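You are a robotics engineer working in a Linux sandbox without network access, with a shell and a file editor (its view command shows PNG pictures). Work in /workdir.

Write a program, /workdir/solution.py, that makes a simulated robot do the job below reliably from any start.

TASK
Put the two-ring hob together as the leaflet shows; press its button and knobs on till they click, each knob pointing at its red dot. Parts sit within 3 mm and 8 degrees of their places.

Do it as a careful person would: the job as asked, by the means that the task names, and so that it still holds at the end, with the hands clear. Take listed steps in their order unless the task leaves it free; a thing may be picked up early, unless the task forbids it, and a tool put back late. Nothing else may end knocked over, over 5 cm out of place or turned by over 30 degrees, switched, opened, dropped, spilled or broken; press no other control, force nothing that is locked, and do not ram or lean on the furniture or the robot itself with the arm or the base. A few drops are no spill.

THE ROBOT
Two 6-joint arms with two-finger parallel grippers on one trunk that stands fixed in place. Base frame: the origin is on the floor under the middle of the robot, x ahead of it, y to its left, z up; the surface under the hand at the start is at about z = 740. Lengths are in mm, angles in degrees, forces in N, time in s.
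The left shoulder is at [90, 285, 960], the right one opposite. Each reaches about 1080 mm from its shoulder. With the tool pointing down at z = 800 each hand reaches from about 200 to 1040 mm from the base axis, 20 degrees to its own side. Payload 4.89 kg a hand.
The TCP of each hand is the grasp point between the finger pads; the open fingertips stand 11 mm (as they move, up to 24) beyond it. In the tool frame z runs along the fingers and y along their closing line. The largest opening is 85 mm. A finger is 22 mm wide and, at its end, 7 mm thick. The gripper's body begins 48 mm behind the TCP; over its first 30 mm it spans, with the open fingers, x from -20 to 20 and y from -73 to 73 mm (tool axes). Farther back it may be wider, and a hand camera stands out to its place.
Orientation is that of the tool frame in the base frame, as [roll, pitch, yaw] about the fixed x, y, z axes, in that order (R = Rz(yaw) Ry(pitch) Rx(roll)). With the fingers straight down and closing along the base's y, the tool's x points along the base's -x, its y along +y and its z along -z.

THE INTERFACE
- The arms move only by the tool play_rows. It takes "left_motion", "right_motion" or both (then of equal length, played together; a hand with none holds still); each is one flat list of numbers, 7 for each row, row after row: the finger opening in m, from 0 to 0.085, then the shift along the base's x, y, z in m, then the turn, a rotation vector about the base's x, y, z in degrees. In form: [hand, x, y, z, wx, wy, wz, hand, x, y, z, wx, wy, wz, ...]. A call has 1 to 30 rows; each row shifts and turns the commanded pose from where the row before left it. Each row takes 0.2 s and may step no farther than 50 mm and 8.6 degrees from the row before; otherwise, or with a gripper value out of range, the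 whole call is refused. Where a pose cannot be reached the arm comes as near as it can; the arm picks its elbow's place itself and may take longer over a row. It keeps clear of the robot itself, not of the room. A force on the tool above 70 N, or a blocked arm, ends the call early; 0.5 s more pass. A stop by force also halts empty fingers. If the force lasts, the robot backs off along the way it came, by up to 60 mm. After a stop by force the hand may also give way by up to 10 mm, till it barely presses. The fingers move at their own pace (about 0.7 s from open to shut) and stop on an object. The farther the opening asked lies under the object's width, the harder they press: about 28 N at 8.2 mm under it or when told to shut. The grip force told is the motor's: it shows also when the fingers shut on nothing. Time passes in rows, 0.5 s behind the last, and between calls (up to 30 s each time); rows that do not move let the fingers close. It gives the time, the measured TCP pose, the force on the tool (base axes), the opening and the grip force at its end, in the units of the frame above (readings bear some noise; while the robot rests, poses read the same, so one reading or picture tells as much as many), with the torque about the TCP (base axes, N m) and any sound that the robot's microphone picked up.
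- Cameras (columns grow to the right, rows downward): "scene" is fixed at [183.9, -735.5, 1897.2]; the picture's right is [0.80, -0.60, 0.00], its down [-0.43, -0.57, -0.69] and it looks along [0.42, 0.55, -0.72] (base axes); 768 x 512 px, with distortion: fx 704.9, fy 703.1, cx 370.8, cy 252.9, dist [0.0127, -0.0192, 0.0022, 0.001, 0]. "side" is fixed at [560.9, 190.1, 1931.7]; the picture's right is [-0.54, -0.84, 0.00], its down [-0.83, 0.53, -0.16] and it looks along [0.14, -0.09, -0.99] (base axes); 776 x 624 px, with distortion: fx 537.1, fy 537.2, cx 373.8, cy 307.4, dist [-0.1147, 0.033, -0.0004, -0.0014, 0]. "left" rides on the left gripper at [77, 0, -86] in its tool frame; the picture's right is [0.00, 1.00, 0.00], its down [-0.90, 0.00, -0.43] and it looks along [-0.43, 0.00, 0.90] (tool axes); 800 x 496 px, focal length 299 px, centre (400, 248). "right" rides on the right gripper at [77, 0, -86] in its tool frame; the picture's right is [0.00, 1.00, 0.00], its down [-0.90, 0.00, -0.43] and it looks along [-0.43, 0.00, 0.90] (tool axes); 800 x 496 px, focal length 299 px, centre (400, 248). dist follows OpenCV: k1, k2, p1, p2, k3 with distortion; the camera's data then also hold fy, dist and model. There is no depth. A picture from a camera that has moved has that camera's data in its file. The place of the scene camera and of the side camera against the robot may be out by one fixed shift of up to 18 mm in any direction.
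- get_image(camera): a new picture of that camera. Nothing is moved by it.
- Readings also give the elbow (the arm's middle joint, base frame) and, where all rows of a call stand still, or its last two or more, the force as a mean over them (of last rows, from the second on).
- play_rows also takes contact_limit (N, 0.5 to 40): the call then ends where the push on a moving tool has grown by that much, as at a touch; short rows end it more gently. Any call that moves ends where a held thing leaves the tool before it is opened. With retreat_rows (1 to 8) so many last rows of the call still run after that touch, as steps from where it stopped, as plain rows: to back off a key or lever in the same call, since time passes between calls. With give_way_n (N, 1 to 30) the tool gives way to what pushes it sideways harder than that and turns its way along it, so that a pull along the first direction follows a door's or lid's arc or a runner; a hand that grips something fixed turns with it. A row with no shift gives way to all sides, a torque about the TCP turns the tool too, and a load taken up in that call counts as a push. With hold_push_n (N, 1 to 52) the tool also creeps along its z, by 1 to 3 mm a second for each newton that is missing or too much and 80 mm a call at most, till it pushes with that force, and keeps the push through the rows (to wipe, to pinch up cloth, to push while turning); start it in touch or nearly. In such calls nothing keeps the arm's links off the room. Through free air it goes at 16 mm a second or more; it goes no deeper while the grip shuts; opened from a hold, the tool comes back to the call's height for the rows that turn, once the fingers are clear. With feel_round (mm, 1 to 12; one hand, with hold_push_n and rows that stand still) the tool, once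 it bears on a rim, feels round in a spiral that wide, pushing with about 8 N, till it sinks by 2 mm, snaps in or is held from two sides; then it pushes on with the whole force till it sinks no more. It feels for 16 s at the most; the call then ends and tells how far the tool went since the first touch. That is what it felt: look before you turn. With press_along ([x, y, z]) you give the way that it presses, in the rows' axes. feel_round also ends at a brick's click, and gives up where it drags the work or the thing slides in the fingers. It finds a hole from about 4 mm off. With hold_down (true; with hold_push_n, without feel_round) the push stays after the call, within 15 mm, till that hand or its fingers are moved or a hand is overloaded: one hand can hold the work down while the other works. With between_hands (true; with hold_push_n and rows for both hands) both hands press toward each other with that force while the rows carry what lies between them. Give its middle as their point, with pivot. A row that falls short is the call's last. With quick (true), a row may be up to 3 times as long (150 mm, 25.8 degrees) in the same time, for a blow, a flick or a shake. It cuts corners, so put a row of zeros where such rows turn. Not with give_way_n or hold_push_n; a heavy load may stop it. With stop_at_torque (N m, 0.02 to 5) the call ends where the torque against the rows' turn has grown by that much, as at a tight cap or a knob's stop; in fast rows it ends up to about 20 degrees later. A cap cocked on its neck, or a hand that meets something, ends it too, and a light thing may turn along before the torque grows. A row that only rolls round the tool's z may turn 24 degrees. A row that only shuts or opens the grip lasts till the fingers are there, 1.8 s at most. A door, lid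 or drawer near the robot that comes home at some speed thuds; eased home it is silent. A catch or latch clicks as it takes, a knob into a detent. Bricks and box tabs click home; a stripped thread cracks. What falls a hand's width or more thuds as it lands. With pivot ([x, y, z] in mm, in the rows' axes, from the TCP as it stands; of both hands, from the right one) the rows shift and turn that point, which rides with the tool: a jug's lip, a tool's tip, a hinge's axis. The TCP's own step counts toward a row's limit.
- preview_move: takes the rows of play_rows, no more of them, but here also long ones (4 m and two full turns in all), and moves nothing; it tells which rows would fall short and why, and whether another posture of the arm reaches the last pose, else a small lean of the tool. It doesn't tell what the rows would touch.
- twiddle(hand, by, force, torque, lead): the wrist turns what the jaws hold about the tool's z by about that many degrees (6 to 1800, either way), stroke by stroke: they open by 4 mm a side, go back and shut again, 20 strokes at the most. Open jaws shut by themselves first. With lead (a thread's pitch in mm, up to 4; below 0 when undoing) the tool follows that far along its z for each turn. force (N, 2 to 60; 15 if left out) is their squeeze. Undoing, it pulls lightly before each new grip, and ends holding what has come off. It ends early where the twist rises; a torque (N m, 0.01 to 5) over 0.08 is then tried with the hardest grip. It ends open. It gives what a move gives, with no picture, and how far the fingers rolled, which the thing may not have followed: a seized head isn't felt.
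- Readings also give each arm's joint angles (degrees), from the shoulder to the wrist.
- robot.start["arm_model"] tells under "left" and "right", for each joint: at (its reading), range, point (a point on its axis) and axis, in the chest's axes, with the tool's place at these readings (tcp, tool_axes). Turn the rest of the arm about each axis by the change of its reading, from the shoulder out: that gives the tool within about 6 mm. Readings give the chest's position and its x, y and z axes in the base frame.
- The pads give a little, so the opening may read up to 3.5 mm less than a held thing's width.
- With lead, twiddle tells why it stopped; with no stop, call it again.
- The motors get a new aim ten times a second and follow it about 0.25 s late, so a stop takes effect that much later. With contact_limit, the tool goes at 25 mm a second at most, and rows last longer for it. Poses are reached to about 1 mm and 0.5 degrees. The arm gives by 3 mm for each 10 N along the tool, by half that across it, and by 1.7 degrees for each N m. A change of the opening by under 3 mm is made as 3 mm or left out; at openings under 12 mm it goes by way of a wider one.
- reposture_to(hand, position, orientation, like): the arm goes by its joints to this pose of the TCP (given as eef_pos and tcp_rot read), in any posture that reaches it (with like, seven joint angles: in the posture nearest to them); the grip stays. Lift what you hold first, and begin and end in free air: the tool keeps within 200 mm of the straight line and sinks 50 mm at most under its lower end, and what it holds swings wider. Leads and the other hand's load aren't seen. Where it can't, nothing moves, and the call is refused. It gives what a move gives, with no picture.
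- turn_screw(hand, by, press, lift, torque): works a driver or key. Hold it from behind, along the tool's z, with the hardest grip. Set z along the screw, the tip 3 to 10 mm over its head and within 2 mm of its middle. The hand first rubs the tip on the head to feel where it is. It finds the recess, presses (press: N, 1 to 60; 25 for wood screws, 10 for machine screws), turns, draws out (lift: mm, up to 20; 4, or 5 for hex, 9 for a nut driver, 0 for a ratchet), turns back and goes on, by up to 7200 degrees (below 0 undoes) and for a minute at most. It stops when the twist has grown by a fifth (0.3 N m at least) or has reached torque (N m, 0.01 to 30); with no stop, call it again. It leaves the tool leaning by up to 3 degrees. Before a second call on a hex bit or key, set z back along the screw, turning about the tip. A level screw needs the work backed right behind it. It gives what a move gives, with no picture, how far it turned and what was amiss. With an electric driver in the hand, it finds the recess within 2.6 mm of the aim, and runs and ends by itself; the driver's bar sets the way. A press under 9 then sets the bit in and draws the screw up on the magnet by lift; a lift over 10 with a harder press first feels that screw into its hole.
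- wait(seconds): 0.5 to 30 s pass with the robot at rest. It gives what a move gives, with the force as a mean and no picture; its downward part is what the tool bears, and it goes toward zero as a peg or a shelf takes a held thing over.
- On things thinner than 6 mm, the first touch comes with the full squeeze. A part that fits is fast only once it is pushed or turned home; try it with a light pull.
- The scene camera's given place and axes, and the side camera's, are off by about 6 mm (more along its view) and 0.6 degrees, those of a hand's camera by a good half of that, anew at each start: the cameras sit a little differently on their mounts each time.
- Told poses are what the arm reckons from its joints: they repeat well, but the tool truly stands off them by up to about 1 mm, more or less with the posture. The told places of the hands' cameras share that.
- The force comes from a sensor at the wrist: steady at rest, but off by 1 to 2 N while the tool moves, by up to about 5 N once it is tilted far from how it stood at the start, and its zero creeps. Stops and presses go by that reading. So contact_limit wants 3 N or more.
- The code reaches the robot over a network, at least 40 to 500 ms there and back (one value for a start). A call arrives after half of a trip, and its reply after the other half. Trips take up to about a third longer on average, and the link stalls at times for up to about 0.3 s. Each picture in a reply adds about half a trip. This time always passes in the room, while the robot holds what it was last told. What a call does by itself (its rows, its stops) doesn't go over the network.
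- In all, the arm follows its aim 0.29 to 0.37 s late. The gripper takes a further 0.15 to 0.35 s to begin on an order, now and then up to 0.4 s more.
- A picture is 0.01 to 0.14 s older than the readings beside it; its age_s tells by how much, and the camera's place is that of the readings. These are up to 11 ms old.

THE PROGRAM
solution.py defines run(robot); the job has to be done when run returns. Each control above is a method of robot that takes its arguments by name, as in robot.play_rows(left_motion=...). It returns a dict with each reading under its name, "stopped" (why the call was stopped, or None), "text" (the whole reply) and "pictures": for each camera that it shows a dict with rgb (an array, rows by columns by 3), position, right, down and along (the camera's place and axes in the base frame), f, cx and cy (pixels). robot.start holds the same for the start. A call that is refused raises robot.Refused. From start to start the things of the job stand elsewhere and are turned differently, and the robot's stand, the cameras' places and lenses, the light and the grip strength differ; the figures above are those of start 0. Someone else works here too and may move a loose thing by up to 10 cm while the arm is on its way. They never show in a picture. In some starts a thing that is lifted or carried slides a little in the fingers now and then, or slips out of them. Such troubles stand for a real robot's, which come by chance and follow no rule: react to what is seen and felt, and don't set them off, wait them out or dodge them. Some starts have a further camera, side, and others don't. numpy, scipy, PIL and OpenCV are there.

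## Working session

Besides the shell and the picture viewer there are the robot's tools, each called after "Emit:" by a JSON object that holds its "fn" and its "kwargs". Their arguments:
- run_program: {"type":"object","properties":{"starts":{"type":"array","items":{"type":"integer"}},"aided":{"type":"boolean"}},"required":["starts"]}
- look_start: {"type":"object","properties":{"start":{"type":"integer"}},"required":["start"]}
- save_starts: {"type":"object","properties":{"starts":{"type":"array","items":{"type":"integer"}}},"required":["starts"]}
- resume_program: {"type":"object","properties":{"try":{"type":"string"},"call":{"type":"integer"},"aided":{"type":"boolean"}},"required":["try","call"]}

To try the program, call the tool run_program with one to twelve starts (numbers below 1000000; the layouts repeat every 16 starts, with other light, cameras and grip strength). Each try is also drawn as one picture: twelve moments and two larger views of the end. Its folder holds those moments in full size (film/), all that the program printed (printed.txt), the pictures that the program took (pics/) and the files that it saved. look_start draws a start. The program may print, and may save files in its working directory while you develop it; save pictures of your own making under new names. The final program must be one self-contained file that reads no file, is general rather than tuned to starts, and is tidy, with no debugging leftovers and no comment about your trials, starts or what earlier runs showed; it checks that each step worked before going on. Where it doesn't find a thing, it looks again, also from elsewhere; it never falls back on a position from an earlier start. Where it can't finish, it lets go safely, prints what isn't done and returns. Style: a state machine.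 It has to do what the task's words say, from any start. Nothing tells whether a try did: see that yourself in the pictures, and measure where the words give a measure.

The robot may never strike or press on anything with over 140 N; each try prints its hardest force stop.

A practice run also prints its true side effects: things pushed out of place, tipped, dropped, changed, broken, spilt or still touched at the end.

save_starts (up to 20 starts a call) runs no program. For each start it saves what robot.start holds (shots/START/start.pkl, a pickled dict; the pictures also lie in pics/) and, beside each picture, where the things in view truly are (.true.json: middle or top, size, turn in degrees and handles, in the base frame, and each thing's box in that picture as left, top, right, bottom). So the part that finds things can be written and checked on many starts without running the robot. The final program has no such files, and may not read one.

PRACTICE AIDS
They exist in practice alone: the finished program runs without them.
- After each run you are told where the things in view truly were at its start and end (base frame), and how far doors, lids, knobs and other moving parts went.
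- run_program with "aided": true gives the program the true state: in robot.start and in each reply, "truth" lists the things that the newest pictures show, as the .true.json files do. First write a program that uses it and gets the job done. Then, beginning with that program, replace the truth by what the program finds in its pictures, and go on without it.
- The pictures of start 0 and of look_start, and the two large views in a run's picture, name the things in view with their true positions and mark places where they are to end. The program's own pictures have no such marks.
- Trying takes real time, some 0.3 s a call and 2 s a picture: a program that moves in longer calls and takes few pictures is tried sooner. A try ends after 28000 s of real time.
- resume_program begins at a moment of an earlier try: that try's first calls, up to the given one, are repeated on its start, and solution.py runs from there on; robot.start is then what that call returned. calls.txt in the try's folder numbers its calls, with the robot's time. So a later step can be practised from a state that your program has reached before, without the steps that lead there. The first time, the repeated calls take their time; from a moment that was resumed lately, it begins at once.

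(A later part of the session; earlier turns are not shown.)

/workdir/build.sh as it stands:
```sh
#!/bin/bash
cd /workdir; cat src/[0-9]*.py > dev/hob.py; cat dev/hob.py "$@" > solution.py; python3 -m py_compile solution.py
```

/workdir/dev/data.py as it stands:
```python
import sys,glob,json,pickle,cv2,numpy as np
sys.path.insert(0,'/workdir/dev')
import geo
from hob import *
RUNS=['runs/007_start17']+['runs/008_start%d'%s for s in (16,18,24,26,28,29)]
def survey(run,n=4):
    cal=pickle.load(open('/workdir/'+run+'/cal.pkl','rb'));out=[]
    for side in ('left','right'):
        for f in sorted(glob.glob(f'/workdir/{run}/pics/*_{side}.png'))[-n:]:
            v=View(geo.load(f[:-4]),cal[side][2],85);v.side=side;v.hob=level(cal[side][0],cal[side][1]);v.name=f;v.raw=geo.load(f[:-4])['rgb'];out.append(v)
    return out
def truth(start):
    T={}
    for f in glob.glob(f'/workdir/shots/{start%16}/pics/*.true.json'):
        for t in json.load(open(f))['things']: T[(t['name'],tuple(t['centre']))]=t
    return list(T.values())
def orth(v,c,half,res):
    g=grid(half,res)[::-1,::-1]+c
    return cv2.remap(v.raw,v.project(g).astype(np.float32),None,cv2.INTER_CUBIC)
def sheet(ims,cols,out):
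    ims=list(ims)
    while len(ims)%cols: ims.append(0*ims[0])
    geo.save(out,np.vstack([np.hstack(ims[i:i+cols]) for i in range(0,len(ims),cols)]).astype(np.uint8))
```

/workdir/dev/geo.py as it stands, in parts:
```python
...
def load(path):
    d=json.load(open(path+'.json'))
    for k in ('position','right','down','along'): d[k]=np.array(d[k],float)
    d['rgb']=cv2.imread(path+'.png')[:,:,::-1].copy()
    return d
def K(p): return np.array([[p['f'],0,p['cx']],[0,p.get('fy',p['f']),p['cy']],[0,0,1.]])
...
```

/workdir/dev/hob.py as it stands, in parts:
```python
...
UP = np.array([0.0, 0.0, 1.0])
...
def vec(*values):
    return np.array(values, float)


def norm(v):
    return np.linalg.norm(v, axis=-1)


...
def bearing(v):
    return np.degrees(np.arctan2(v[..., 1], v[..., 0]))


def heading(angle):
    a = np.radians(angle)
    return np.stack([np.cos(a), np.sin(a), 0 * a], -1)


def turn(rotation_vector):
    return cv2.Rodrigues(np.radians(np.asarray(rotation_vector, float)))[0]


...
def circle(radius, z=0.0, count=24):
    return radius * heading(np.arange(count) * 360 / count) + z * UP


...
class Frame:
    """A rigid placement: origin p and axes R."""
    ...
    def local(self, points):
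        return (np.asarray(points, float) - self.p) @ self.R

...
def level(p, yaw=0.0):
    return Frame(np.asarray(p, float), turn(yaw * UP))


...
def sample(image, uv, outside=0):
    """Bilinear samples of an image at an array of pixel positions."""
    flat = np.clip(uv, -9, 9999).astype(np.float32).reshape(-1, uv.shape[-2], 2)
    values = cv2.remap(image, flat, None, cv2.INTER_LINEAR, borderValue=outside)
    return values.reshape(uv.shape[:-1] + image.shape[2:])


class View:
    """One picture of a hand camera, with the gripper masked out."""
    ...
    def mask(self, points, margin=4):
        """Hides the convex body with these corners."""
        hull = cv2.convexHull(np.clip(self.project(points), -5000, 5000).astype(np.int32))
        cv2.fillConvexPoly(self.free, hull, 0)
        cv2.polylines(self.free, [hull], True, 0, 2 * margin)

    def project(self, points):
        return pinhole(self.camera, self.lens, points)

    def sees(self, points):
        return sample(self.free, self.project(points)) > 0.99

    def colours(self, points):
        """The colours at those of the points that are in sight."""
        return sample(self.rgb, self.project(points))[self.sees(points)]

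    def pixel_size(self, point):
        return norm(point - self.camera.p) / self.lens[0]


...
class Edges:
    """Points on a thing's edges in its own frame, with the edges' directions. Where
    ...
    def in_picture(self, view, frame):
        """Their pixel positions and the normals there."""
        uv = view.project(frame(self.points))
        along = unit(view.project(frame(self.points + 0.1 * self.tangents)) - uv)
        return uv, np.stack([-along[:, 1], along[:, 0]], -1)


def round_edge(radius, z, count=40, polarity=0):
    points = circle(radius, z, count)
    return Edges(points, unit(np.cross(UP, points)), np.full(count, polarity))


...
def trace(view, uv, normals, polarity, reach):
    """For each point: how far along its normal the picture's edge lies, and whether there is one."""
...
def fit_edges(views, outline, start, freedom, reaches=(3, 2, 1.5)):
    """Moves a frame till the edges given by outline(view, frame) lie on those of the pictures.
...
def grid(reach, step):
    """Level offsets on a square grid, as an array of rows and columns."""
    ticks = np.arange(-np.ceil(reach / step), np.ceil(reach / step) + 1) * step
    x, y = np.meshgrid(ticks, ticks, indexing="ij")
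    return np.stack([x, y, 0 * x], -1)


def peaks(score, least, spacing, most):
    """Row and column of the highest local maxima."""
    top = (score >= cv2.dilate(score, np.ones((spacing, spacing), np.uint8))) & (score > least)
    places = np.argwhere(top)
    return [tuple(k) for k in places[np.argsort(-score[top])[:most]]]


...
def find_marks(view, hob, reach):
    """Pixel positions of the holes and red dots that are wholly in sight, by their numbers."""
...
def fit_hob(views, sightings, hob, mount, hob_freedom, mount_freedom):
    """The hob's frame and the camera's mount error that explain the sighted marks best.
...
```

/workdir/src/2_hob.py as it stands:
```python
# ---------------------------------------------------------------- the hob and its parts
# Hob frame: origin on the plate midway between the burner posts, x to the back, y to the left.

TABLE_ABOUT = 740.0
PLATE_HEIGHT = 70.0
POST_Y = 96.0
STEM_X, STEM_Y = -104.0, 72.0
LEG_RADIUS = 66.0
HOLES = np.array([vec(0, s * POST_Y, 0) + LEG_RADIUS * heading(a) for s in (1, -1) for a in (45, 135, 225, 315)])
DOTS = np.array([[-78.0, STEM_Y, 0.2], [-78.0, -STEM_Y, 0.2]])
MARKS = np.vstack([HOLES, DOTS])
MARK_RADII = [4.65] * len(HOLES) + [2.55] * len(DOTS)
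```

View /workdir/v/a.png

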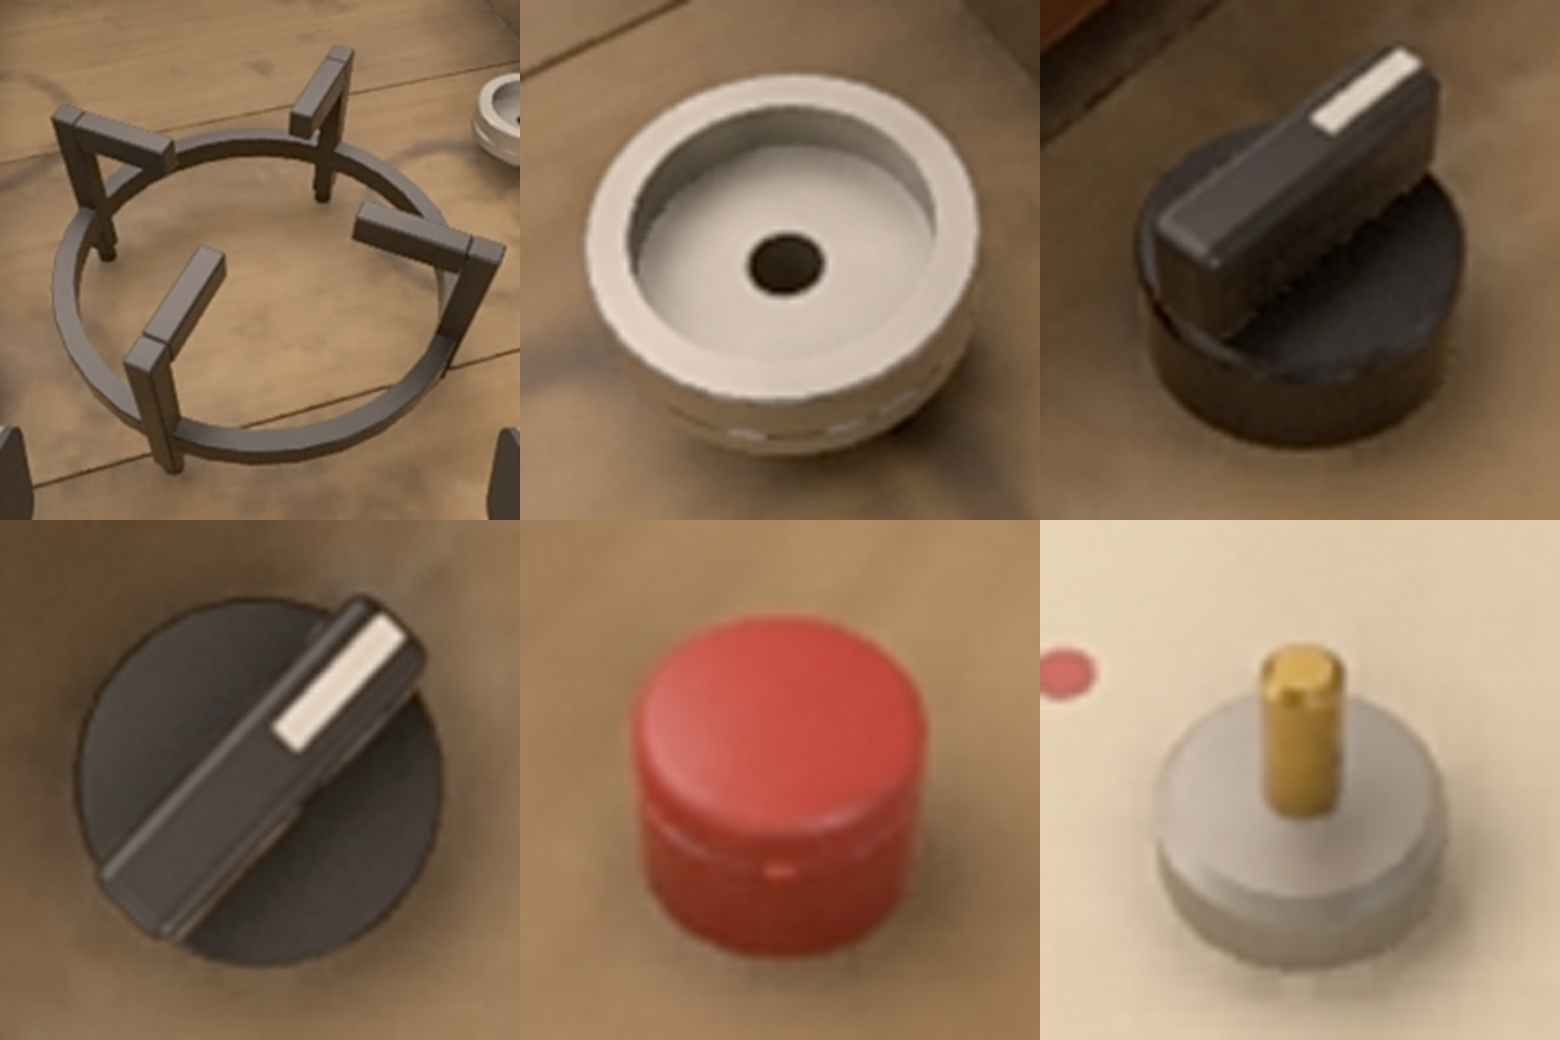

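```bash
cd /workdir && cat >> src/2_hob.py <<'E'
@dataclass(frozen=True, eq=False)
class Kind:
    """A kind of part. Its own frame has the origin under its middle, as it stands on the table."""
    name: str
    finish: str
    radius: float
    height: float
    width: float    # across the faces that the fingers hold
    band: tuple     # the heights between which those faces lie
    rims: tuple     # round walls as (radius, top, foot); a bore's radius is below zero
    face: tuple     # radius and height of a circle that shows its finish
    period: int = 0  # the turn after which it looks the same, if it isn't round


DISH = Kind("drip dish", "steel", 58, 15.4, 44, (2.5, 15.4),
            ((58, 9.7, 9.7), (-47.3, 2.3, 2.3), (22, 15.4, 15.4), (-18.3, 15.4, 15.4)), (38, 2.3))
LARGE_BURNER = Kind("large burner", "steel", 29, 27, 58, (15, 27), ((29, 27, 27), (-23.9, 27, 27)), (26.5, 27))
SMALL_BURNER = Kind("small burner", "steel", 23, 27, 46, (15, 27), ((23, 27, 27), (-17.9, 27, 27)), (20.5, 27))
LARGE_RING = Kind("large flame ring", "brass", 28, 14, 56, (6, 14), ((28, 14, 14), (-17.8, 14, 14)), (23, 14))
SMALL_RING = Kind("small flame ring", "brass", 22, 14, 44, (6, 14), ((22, 14, 14), (-11.8, 14, 14)), (17, 14))
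LARGE_CAP = Kind("large cap", "black", 29, 14, 58, (5, 11.7), ((29, 11.7, 5),), (18, 13))
SMALL_CAP = Kind("small cap", "black", 23, 14, 46, (5, 11.7), ((23, 11.7, 5),), (14, 13))
SUPPORT = Kind("pan support", "black", 70, 70, 7, (62, 70), ((69.5, 29, 23), (-62.5, 29, 23)), (66, 29), 90)
COLLAR = Kind("knob collar", "steel", 20, 9, 40, (0, 9), ((20, 9, 9), (-11.4, 9, 9)), (15.5, 9))
KNOB = Kind("knob", "black", 17, 28, 34, (0, 14), ((17, 14, 0),), (12, 14.5), 360)
BUTTON = Kind("button", "red", 10, 16, 20, (0, 15), ((10, 15, 0),), (5, 16))
KINDS = (DISH, LARGE_BURNER, SMALL_BURNER, LARGE_RING, SMALL_RING, LARGE_CAP, SMALL_CAP,
         SUPPORT, COLLAR, KNOB, BUTTON)

BAR = (vec(28, -3.5, 62), vec(70, 3.5, 70))
LEG = (vec(62, -3.5, 8), vec(70, 3.5, 70))
POINTER = (vec(2.5, -1.6, 27.9), vec(15.5, 1.6, 28))


E
cat > src/5_parts.py <<'E'
# ---------------------------------------------------------------- finding the parts

@dataclass(eq=False)
class Part:
    """A part as it was last seen, and how well its edges matched the picture."""
    kind: Kind
    frame: Frame
    share: float = 1.0


def wall_edges(eye, radius, top, foot, polarity):
    """A round wall's outline from the eye: its foot where it faces the eye, else its top."""
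    edges = round_edge(abs(radius), top, int(24 + abs(radius)), polarity * int(np.sign(radius)))
    facing = np.sign(radius) * ((eye - edges.points) * edges.points)[:, :2].sum(1) > 0
    edges.points[facing, 2] = foot
    return edges


def box_edges(eye, box, yaw, polarity):
    """The outline from the eye of a box that is turned about the part's axis."""
    axes = turn(yaw * UP)
    eye, corners = eye @ axes, np.array(box)
    faces = [(a, s, (eye[a] - corners[s, a]) * (2 * s - 1) > 0) for a in range(3) for s in (0, 1)]
    outline = []
    for (a, s, seen), (b, t, also_seen) in itertools.permutations(faces, 2):
        if a != b and seen and not also_seen:
            ends = corners.copy()
            ends[:, a], ends[:, b] = corners[s, a], corners[t, b]
            along = np.cross(np.eye(3)[a] * (2 * s - 1), np.eye(3)[b] * (2 * t - 1))
            start, end = ends[::int(along.sum())]
            count = int(norm(end - start) / 3)
            if count:
                points = start + np.outer((np.arange(count) + 0.5) / count, end - start)
                outline.append(Edges(points @ axes.T, np.tile(axes @ along, (count, 1)), np.full(count, polarity)))
    return sum(outline[1:], outline[0])


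def outline_of(kind):
    """The function that gives the edges which a part of this kind shows to a view."""
    def outline(view, frame):
        eye = frame.local(view.camera.p)
        pieces = [wall_edges(eye, *rim, int(kind.finish == "black")) for rim in kind.rims]
        if kind is SUPPORT:
            pieces += [box_edges(eye, box, yaw, 1) for box in (BAR, LEG) for yaw in (0, 90, 180, 270)]
        if kind is KNOB:
            pieces.append(box_edges(eye, POINTER, 0, -1))
        return sum(pieces[1:], pieces[0])
    return outline


def roundness(view, places, step, rims):
    """For each place on a grid: how well the picture's edges run along these rims around it, up to 1."""
    score = 0
    for radius, top, _ in rims:
        uv = view.project(places + top * UP)
        tone = sample(view.tone, uv)
        slope = cv2.Sobel(tone, -1, 0, 1, scale=1 / 8) + 1j * cv2.Sobel(tone, -1, 1, 0, scale=1 / 8)
        doubled = (slope ** 2).sum(-1)
        doubled *= cv2.erode(sample(view.free, uv), None) / (abs(doubled) + 2 * step ** 2)
        offsets = grid(abs(radius) + 2 * step, step)
        ring = np.maximum(0, 1 - abs(norm(offsets) - abs(radius)) / (1.3 * step))
        kernel = ring / ring.sum() * np.exp(2j * np.radians(bearing(offsets)))
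        score = score + sum(cv2.filter2D(np.float32(half(doubled)), -1, half(kernel), borderType=cv2.BORDER_CONSTANT)
                            for half in (np.real, np.imag))
    return score / len(rims)


def colour_against_ground(view, kind, frame):
    """The part's brightness, blueness and greenness against the ground around it, as log ratios."""
    face = view.colours(frame(circle(*kind.face)))
    ground = view.colours(frame(np.vstack([circle(kind.radius + gap) for gap in (8, 14, 20)])))
    if len(face) < 5 or len(ground) < 5:
        return None
    r, g, b = np.log((np.median(face, 0) + 8) / (np.percentile(ground, 65, axis=0) + 8))
    return g, b - r, g - r


def pointing(view, kind, frame):
    """The yaw of a knob's white mark or a support's bars."""
    yaws = np.arange(0, kind.period, 2.0)
    if kind is KNOB:
        spokes = np.linspace(4, 14, 8)[:, None] * heading(yaws)[:, None] + kind.height * UP
        sign = 1
    else:
        bars = heading(yaws[:, None, None] + np.arange(0, 360, 90)[:, None]) * np.linspace(32, 66, 12)[:, None]
        spokes, sign = bars.reshape(len(yaws), -1, 3) + 67 * UP, -1
    tone = sample(view.tone, view.project(frame(spokes))).mean((1, 2))
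    return yaws[np.argmax(sign * tone)]


def candidates(view, kind, centre, reach):
    """Level frames near centre, at its height, at which the picture may show a part of this kind."""
    step = float(np.clip(view.pixel_size(centre), 0.7, 1.2))
    places = centre + grid(reach + kind.radius, step)
    score = roundness(view, places, step, kind.rims)
    score[norm(places - centre) > reach] = 0
    for peak in peaks(score, 0.22, 9, 8):
        frame = Frame(places[peak])
        yield level(frame.p, pointing(view, kind, frame)) if kind.period else frame, score[peak]


E
./build.sh && cat > dev/t1.py <<'E'
from data import *
import time
NAME={'large burner cap':'large cap','small burner cap':'small cap','gas knob':'knob','igniter button':'button'}
def mask_furniture(v):
    box=lambda x,y,z:np.array(list(itertools.product(x,y,z)),float)
    v.mask(v.hob(box((-130,84),(-190,190),(-62,0))),0+1)
    v.mask(v.hob(box((112,330),(-224,224),(-20,-10))),1)
rows=[]
for r in RUNS:
    s=int(r.split('start')[1]);T=truth(s);t0=time.time()
    for i,v in enumerate(survey(r)):
        mask_furniture(v)
        z=v.hob.p[2]-70;d=v.camera.R@vec(0,-.15,1);c=v.camera.p+d*(z-v.camera.p[2])/d[2]
        for k in KINDS:
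            for f,sc in candidates(v,k,c,260):
                o=outline_of(k)
                g,sh=fit_edges([v],o,f,[3,3,0,0,0,5*bool(k.period)])
                vis=v.sees(g(o(v,g).points)).mean()
                col=colour_against_ground(v,k,g)
                near=[t for t in T if NAME.get(t['name'],t['name'])==k.name and norm(vec(*t['centre'][:2])-g.p[:2])<7]
                on=[t['name'] for t in T if norm(vec(*t['centre'][:2])-g.p[:2])<t['size'][0]/2]
                rows.append(dict(s=s,i=i,k=k.name,p=g.p,yaw=g.yaw,sc=sc,sh=sh,vis=vis,col=col,true=near[0] if near else None,on=on,d=norm((g.p-v.camera.p)[:2])))
    print(r,time.time()-t0)
pickle.dump(rows,open('/tmp/rows.pkl','wb'))
E
cd dev && python3 t1.py && python3 - <<'E'
import pickle,numpy as np
np.set_printoptions(precision=2,suppress=True,linewidth=200)
R=pickle.load(open('/tmp/rows.pkl','rb'))
for k in dict.fromkeys(r['k'] for r in R):
    t=[r for r in R if r['k']==k and r['true'] and r['vis']>.8 and r['col']];f=[r for r in R if r['k']==k and not r['true'] and r['vis']>.8 and r['col']]
    P=lambda a:np.percentile(a,[0,10,50,100])
    print(k,len(t),'sc',P([r['sc'] for r in t]),'sh',P([r['sh'] for r in t]),'err',P([np.hypot(*(r['p'][:2]-r['true']['centre'][:2])) for r in t])[2:],'col',np.min([r['col'] for r in t],0),np.max([r['col'] for r in t],0))
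    f.sort(key=lambda r:-r['sh'])
    print('    false',len(f),[(round(r['sh'],2),round(float(r['sc']),2),r['on'][:1],np.round(r['col'],1).tolist()) for r in f[:4]])
E
```

```text
runs/007_start17 9.616398811340332
runs/008_start16 9.589027404785156
runs/008_start18 9.447012186050415
runs/008_start24 9.380393028259277
runs/008_start26 9.574923515319824
runs/008_start28 9.776788234710693
runs/008_start29 9.79574203491211
drip dish 29 sc [0.54 0.78 0.84 0.89] sh [0.33 0.81 0.91 1.  ] err [0.75 4.6 ] col [-0.09  0.37  0.14] [0.45 0.51 0.21]
    false 193 [(0.4, 0.34, ['small burner'], [-0.0, 0.0, 0.0]), (0.38, 0.29, ['large burner'], [-0.4000000059604645, 0.20000000298023224, 0.10000000149011612]), (0.38, 0.3, ['large flame ring'], [-0.20000000298023224, -0.20000000298023224, -0.10000000149011612]), (0.38, 0.36, ['large burner'], [-0.30000001192092896, 0.10000000149011612, 0.10000000149011612])]
large burner 12 sc [0.77 0.83 0.89 0.93] sh [0.87 0.95 0.98 1.  ] err [0.96 1.72] col [0.1  0.36 0.13] [0.7  0.46 0.19]
    false 416 [(0.57, 0.56, ['small burner cap'], [-0.20000000298023224, -0.0, -0.0]), (0.57, 0.63, ['large burner cap'], [-0.5, 0.4000000059604645, 0.10000000149011612]), (0.56, 0.4, ['drip dish'], [-0.0, 0.0, 0.0]), (0.54, 0.55, ['small burner'], [-0.30000001192092896, -0.0, -0.0])]
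small burner 14 sc [0.75 0.78 0.83 0.9 ] sh [0.81 0.82 0.95 1.  ] err [0.92 1.41] col [0.07 0.39 0.14] [0.57 0.53 0.23]
    false 418 [(0.7, 0.61, ['knob collar'], [-0.20000000298023224, 0.10000000149011612, 0.10000000149011612]), (0.68, 0.61, ['large burner'], [0.20000000298023224, 0.4000000059604645, 0.20000000298023224]), (0.67, 0.65, ['drip dish'], [0.0, 0.0, 0.0]), (0.67, 0.66, ['knob collar'], [-0.20000000298023224, 0.10000000149011612, 0.0])]
large flame ring 18 sc [0.66 0.8  0.87 0.96] sh [0.86 0.88 0.96 1.  ] err [0.64 1.98] col [-0.25 -0.68 -0.11] [0.46 0.41 0.23]
    false 411 [(0.74, 0.65, ['drip dish'], [-0.20000000298023224, -0.0, -0.0]), (0.72, 0.68, ['drip dish'], [-0.10000000149011612, -0.0, -0.0]), (0.71, 0.66, ['drip dish'], [-0.10000000149011612, -0.0, -0.0]), (0.66, 0.65, ['drip dish'], [-0.10000000149011612, -0.0, -0.0])]
small flame ring 12 sc [0.82 0.87 0.93 0.97] sh [0.81 0.9  0.94 1.  ] err [1.36 1.68] col [-0.23 -0.65 -0.08] [ 0.46 -0.16  0.11]
    false 416 [(0.8, 0.6, ['drip dish'], [-0.5, -0.30000001192092896, -0.10000000149011612]), (0.77, 0.53, ['drip dish'], [-0.8999999761581421, -0.4000000059604645, -0.20000000298023224]), (0.75, 0.63, ['drip dish'], [-0.5, -0.30000001192092896, -0.10000000149011612]), (0.65, 0.72, ['knob collar'], [0.10000000149011612, 0.5, 0.20000000298023224])]
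large cap 15 sc [0.74 0.79 0.85 0.91] sh [0.64 0.71 0.91 1.  ] err [0.64 2.11] col [-0.87  0.4   0.14] [-0.31  0.49  0.18]
    false 407 [(0.92, 0.8, ['large flame ring'], [-0.30000001192092896, -0.5, -0.10000000149011612]), (0.91, 0.76, ['large flame ring'], [-0.30000001192092896, -0.4000000059604645, -0.10000000149011612]), (0.85, 0.71, ['large flame ring'], [-0.20000000298023224, -0.4000000059604645, -0.10000000149011612]), (0.83, 0.82, ['large flame ring'], [-0.30000001192092896, -0.5, -0.10000000149011612])]
small cap 15 sc [0.64 0.82 0.92 0.95] sh [0.83 0.87 1.   1.  ] err [0.64 1.71] col [-0.98  0.35  0.12] [-0.55  0.47  0.17]
    false 418 [(0.74, 0.83, ['small flame ring'], [0.30000001192092896, -0.5, -0.0]), (0.7, 0.75, ['small flame ring'], [-0.20000000298023224, -0.4000000059604645, -0.0]), (0.7, 0.81, ['small flame ring'], [0.0, -0.5, -0.10000000149011612]), (0.64, 0.92, ['small flame ring'], [0.4000000059604645, -0.6000000238418579, -0.0])]
pan support 27 sc [0.29 0.48 0.72 0.79] sh [0.21 0.31 0.55 0.66] err [1.01 6.47] col [-0.95  0.22 -0.02] [-0.1   0.46  0.17]
    false 220 [(0.27, 0.24, ['pan support'], [-0.30000001192092896, 0.0, -0.0]), (0.27, 0.35, ['pan support'], [-0.30000001192092896, 0.0, -0.0]), (0.24, 0.28, ['pan support'], [-0.800000011920929, 0.0, -0.20000000298023224]), (0.23, 0.28, [], [-0.30000001192092896, 0.0, -0.0])]
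knob collar 32 sc [0.75 0.91 0.97 0.99] sh [0.93 0.95 0.99 1.  ] err [0.69 1.5 ] col [-0.07  0.31  0.14] [0.7  0.59 0.25]
    false 393 [(0.7, 0.68, ['drip dish'], [-0.699999988079071, -0.30000001192092896, -0.10000000149011612]), (0.68, 0.68, ['drip dish'], [-1.100000023841858, -0.4000000059604645, -0.20000000298023224]), (0.62, 0.71, ['drip dish'], [-0.800000011920929, -0.4000000059604645, -0.10000000149011612]), (0.62, 0.6, ['drip dish'], [-0.6000000238418579, -0.30000001192092896, -0.20000000298023224])]
knob 31 sc [0.52 0.61 0.73 0.91] sh [0.41 0.71 0.88 0.98] err [0.83 6.29] col [-1.29  0.32  0.11] [-0.48  0.46  0.2 ]
    false 401 [(0.76, 0.96, ['large flame ring'], [-0.5, 0.20000000298023224, 0.0]), (0.73, 0.98, ['drip dish'], [-1.2000000476837158, -0.4000000059604645, -0.20000000298023224]), (0.67, 0.98, ['drip dish'], [-1.2000000476837158, -0.30000001192092896, -0.20000000298023224]), (0.63, 0.92, ['drip dish'], [-0.8999999761581421, -0.4000000059604645, -0.20000000298023224])]
button 16 sc [0.69 0.74 0.87 0.91] sh [0.56 0.59 0.72 0.97] err [1.02 1.68] col [-0.66 -0.65 -0.87] [-0.29 -0.28 -0.49]
    false 426 [(0.91, 0.97, ['knob collar'], [-1.0, -0.10000000149011612, -0.0]), (0.85, 0.96, ['knob collar'], [-0.6000000238418579, -0.10000000149011612, -0.10000000149011612]), (0.85, 0.98, ['knob collar'], [-1.0, -0.10000000149011612, -0.10000000149011612]), (0.76, 0.67, ['drip dish'], [-0.5, -0.5, -0.20000000298023224])]
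```

```bash
cd /workdir/dev && cat > t2.py <<'E'
from data import *
import hob as H
np.set_printoptions(precision=2,suppress=True,linewidth=200)
r='/workdir/runs/004_start6/pics/'
def V(n,m,w=85):
    p=geo.load(r+n+'_left');v=View(p,m,w);v.raw=p['rgb'];return v
h=level(vec(737.5,55,810));m=np.zeros(6)
vs=[V(n,m) for n in ('046','049','051','054','056','059','061','034')]
seen=[find_marks(v,h,9) for v in vs]
h,m,miss=fit_hob(vs,seen,h,m,[20,20,.3,5],[3,3,3,.35,.35,.35])
def overlay(v,k,f,half,size=520):
    c=v.project(f(vec(0,0,k.height/2)));x,y=c.astype(int);z=size/(2*half)
    M=np.array([[z,0,size/2-z*x],[0,z,size/2-z*y]])
    im=cv2.warpAffine((255*(v.raw/255.)**.7).astype(np.uint8),M,(size,size),flags=cv2.INTER_CUBIC)
    for q in v.project(f(outline_of(k)(v,f).points))@M[:,:2].T+M[:,2]: cv2.circle(im,(int(round(q[0])),int(round(q[1]))),1,(0,255,0),-1)
    return im
if __name__=='__main__':
    print(h.p,h.yaw,m,miss)
    ims=[]
    for k,ns,xy,half in ((SUPPORT,('011','014'),(67,397),120),(KNOB,('036','039'),(-172,58),50),(SMALL_CAP,('026','029'),(-182,170),60),(BUTTON,('041','044'),(-221,-17),35),(DISH,('006','009'),(-133,431),120),(SMALL_BURNER,('016','019'),(117,260),60)):
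        vs=[V(n,m) for n in ns];c=h(vec(*xy,-70))
        f,sc=next(candidates(vs[0],k,c,15))
        f,sh=fit_edges(vs,outline_of(k),f,[3,3,0.3,0,0,5*bool(k.period)])
        print(k.name,f.p,f.yaw,sh)
        ims+=[overlay(v,k,f,half,400 if 0 else 400) for v in vs]
    sheet(ims,4,'../v/a.png')
E
python3 t2.py
```

```text
[737.97  54.73 810.21] 0.020252801086087634 [-0.22  0.8   1.76 -0.05  0.07 -0.21] 0.05832883497424746
pan support [805.78 451.41 740.42] 48.09295581476127 0.4174757281553398
knob [564.55 112.28 740.27] -94.37059682409854 0.8333333333333334
small cap [555.33 224.89 740.02] 0.0 0.9148936170212766
button [516.33  38.26 740.19] 0.0 0.39705882352941174
drip dish [604.23 485.38 740.  ] 0.0 0.921161825726141
small burner [855.22 314.39 739.87] 0.0 0.6306818181818182
```

View /workdir/v/a.png

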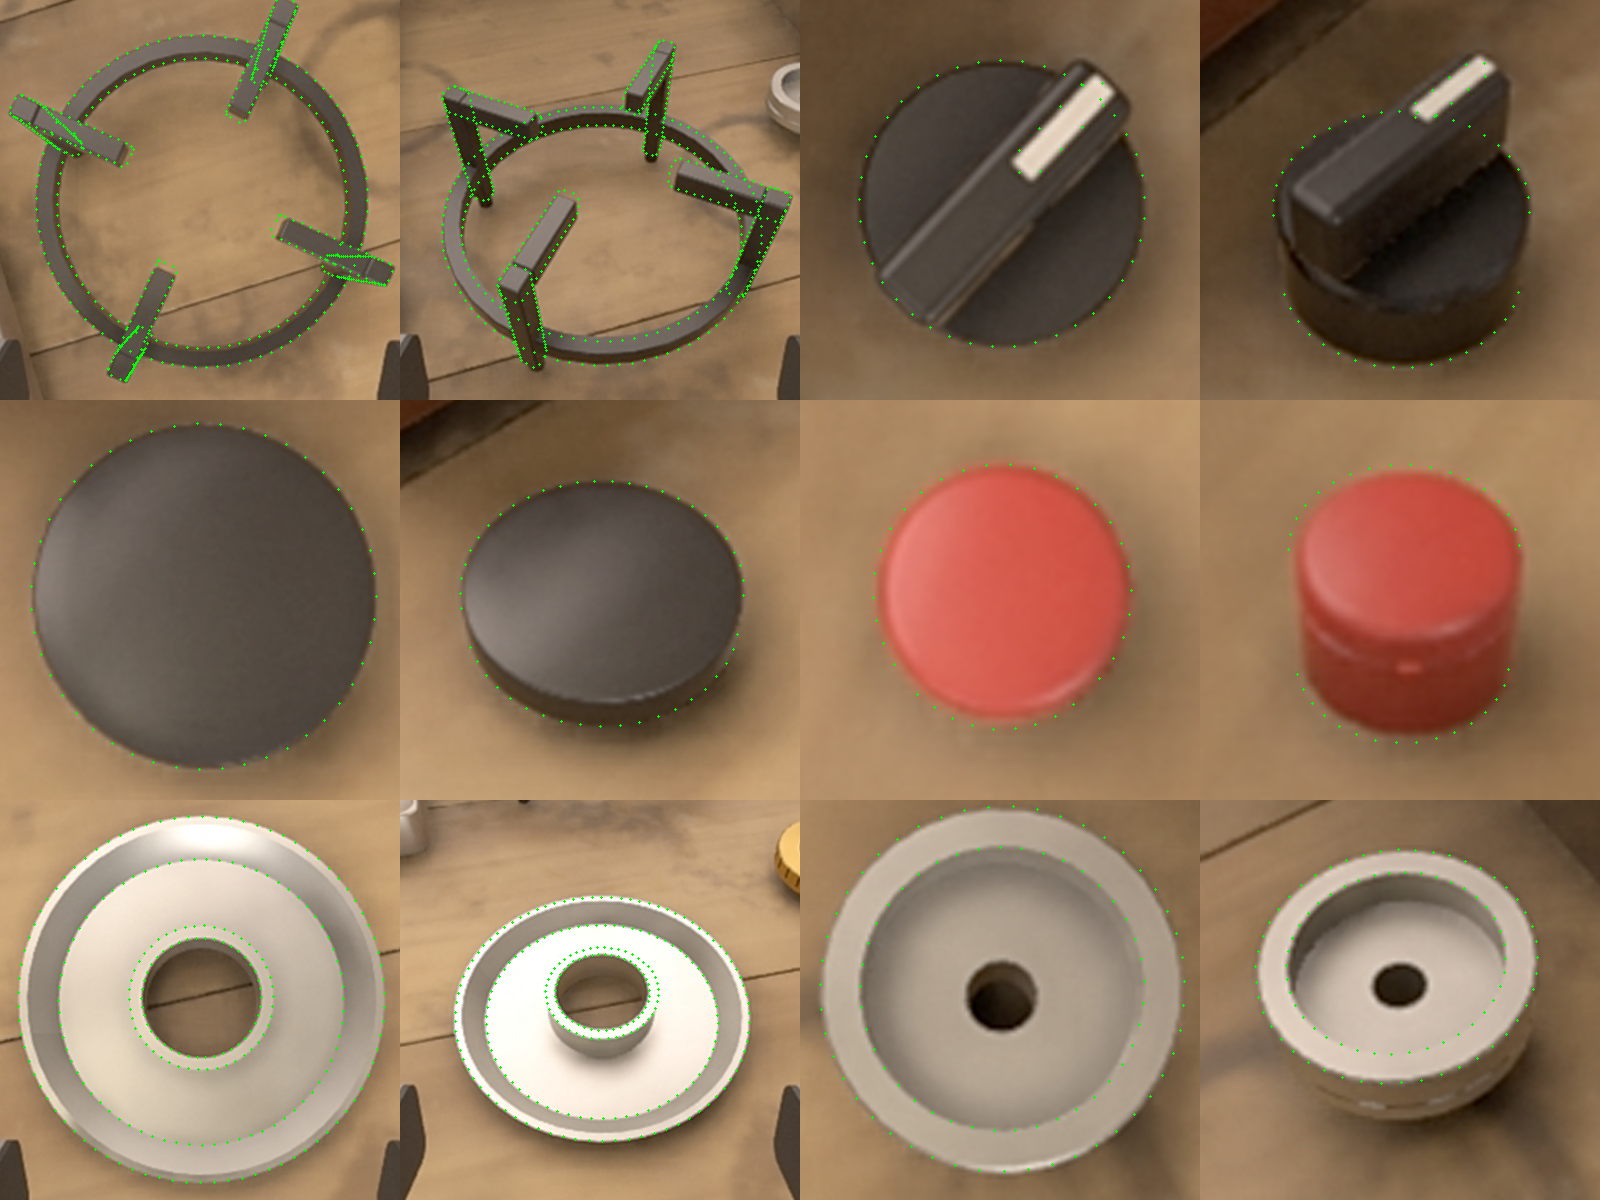

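```bash
cd /workdir/dev && cat > dims.py <<'E'
from data import *
import hob as H
from dataclasses import replace
def fitdims(make,p0,cases,zfree=0.3,prior=2.0,iters=4,quiet=False):
    """make(p)->outline; cases=[(views,frame,yawfree)]"""
    p=np.array(p0,float);n=len(p);frames=[c[1] for c in cases]
    for it in range(iters):
        o=make(p);A=np.eye(n)/prior**2;b=(np.array(p0)-p)/prior**2;sh=[]
        for i,(vs,f0,yf) in enumerate(cases):
            fr=np.array([3,3,zfree,1e-6,1e-6,5*yf+1e-6])
            f,s=fit_edges(vs,o,Frame(np.r_[frames[i].p[:2],f0.p[2]],frames[i].R),fr);frames[i]=f;sh.append(s)
            J=[];M=[]
            for v in vs:
                e=o(v,f);k=v.sees(f(e.points))
                if k.sum()<6: continue
                uv,nr=e.in_picture(v,f);off,fd=trace(v,uv,nr,e.polarity,3 if it<2 else 2);k&=fd
                cols=[]
                for j in range(n):
                    q=p.copy();q[j]+=1e-4;e2=make(q)(v,f)
                    cols.append(((v.project(f(e2.points))-uv)*nr).sum(1)*1e4 if len(e2)==len(e) else np.zeros(len(e)))
                pts=f(e.points);S=np.stack([((v.project(pts+0.1*a)-uv)*nr).sum(1)*10 for a in np.eye(3)],1)
                S=np.hstack([S,np.radians(np.cross(pts-f.p,S))])*fr
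                j=np.hstack([np.array(cols).T,S]);k&=abs(j[:,:n]).max(1)<10
                J.append(j[k]);M.append(off[k])
            if not J: continue
            J=np.vstack(J);M=np.concatenate(M);w=1/(1+(M/(1.5 if it<2 else .7))**2)**2
            N=(J.T*w)@J;g=(J.T*w)@M;N[n:,n:]+=np.eye(6)*10;K=N[:n,n:]@np.linalg.inv(N[n:,n:])
            A+=N[:n,:n]-K@N[n:,:n];b+=g[:n]-K@g[n:]
        p=p+np.linalg.solve(A,b)
    print('   ',np.round(p,2),'sd',np.round(np.sqrt(np.diag(np.linalg.inv(A)))*.4,2),'share',np.round(np.percentile(sh,[0,50]),2),len(cases))
    return p
def make_for(k):
    if k is SUPPORT:
        def make(p):
            rims=((p[0],p[2],p[3]),(-p[1],p[2],p[3]));bar=(vec(p[4],-p[5],p[6]),vec(p[8],p[5],p[7]));leg=(vec(p[9],-p[5],9),vec(p[8],p[5],p[7]))
            def o(v,f):
                e=f.local(v.camera.p);P=[wall_edges(e,*r,1) for r in rims]+[box_edges(e,b,y,1) for b in (bar,leg) for y in (0,90,180,270)];return sum(P[1:],P[0])
            return o
        return make,[69.3,63.1,29.1,23.1,29.7,3.1,62.2,69.7,69.2,63.1]
    if k.finish in('black','red'):
        def make(p):
            def o(v,f):
                e=f.local(v.camera.p);P=wall_edges(e,p[0],p[1],p[2],int(k.finish=='black'))
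                if k is KNOB: P=P+box_edges(e,(vec(p[3],-p[5],27.9),vec(p[4],p[5],28)),0,-1)
                return P
            return o
        return make,[k.rims[0][0]-.1,k.rims[0][1],k.rims[0][2]]+([2.4,15.5,1.6] if k is KNOB else [])
    def make(p):
        def o(v,f):
            P=[wall_edges(f.local(v.camera.p),r,z,z,0) for r,z in p.reshape(-1,2)];return sum(P[1:],P[0])
        return o
    return make,[x for r in k.rims for x in (r[0]-.1,r[1])]
E
cat > t3.py <<'E'
from t2 import *
from dims import *
R=pickle.load(open('/tmp/rows.pkl','rb'))
S={int(r.split('start')[1]):survey(r) for r in RUNS}
close={SUPPORT:(('011','014'),(67,397)),KNOB:(('036','039'),(-172,58)),SMALL_CAP:(('026','029'),(-182,170)),BUTTON:(('041','044'),(-221,-17)),DISH:(('006','009'),(-133,431)),SMALL_BURNER:(('016','019'),(117,260)),LARGE_RING:(('021','024'),(-78,300))}
for k in KINDS:
    print(k.name);make,p0=make_for(k)
    if k in close:
        ns,xy=close[k];vs=[V(n,m) for n in ns];f,_=next(candidates(vs[0],k,h(vec(*xy,-70)),15))
        fitdims(make,p0,[(vs,f,bool(k.period))],0.01)
    G={}
    for r in R:
        if r['k']==k.name and r['true'] and r['vis']>.9 and not r['true']['tilt'] and r['sc']>.6: G.setdefault((r['s'],r['i']//4,tuple(r['true']['centre'])),[]).append(r)
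    fitdims(make,p0,[([S[r['s']][r['i']] for r in g],level(g[0]['p'],g[0]['yaw']),bool(k.period)) for g in G.values()],0.01)
E
python3 t3.py
```

```text
drip dish
    [ 57.96   9.59 -47.37   1.89  21.96  15.24 -18.18  15.51] sd [0.03 0.09 0.03 0.1  0.03 0.13 0.03 0.1 ] share [0.93 0.93] 1
    [ 58.11   8.74 -47.43   1.07  21.95  14.87 -18.14  14.96] sd [0.01 0.05 0.01 0.05 0.01 0.06 0.01 0.06] share [0.8  0.92] 14
large burner
    [ 28.83  26.04 -24.    26.08] sd [0.02 0.07 0.8  0.06] share [0.89 0.96] 7
small burner
    [ 22.55  26.49 -18.    26.27] sd [0.03 0.1  0.8  0.1 ] share [0.92 0.92] 1
    [ 22.85  26.27 -18.    26.74] sd [0.02 0.05 0.8  0.06] share [0.81 0.91] 7
large flame ring
    [ 27.39  14.25 -17.74  14.3 ] sd [0.03 0.07 0.02 0.08] share [0.94 0.94] 1
    [ 27.71  13.22 -17.67  13.75] sd [0.02 0.05 0.02 0.05] share [0.88 0.91] 7
small flame ring
    [ 21.72  13.15 -11.59  13.76] sd [0.02 0.08 0.02 0.08] share [0.89 0.96] 8
large cap
    [29.09 10.68  4.84] sd [0.04 0.12 0.17] share [0.64 0.86] 7
small cap
    [22.92 11.48  4.68] sd [0.04 0.15 0.19] share [0.9 0.9] 1
    [22.88 11.23  4.66] sd [0.03 0.11 0.15] share [0.89 0.98] 7
pan support
    [68.66 61.73 31.99 22.89 30.3   3.69 60.94 70.34 70.08 61.99] sd [0.05 0.05 0.11 0.12 0.06 0.02 0.09 0.07 0.04 0.06] share [0.7 0.7] 1
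    [68.63 62.03 31.47 21.89 30.38  3.62 60.16 69.54 70.16 62.23] sd [0.02 0.02 0.06 0.07 0.03 0.01 0.08 0.05 0.02 0.03] share [0.43 0.7 ] 13
knob collar
    [ 19.81   8.29 -11.21   8.85] sd [0.01 0.05 0.01 0.05] share [0.86 1.  ] 19
knob
    [17.08 13.81  0.75  2.4  15.5   1.46] sd [0.04 0.17 0.16 0.8  0.8  0.05] share [0.87 0.87] 1
    [16.77 14.18  0.46  2.54 15.77  1.58] sd [0.02 0.1  0.11 0.08 0.08 0.03] share [0.78 0.9 ] 25
button
    [ 9.54 14.18 -0.34] sd [0.04 0.14 0.17] share [0.92 0.92] 1
    [ 9.57 14.03 -0.37] sd [0.03 0.14 0.15] share [0.79 0.97] 14
```

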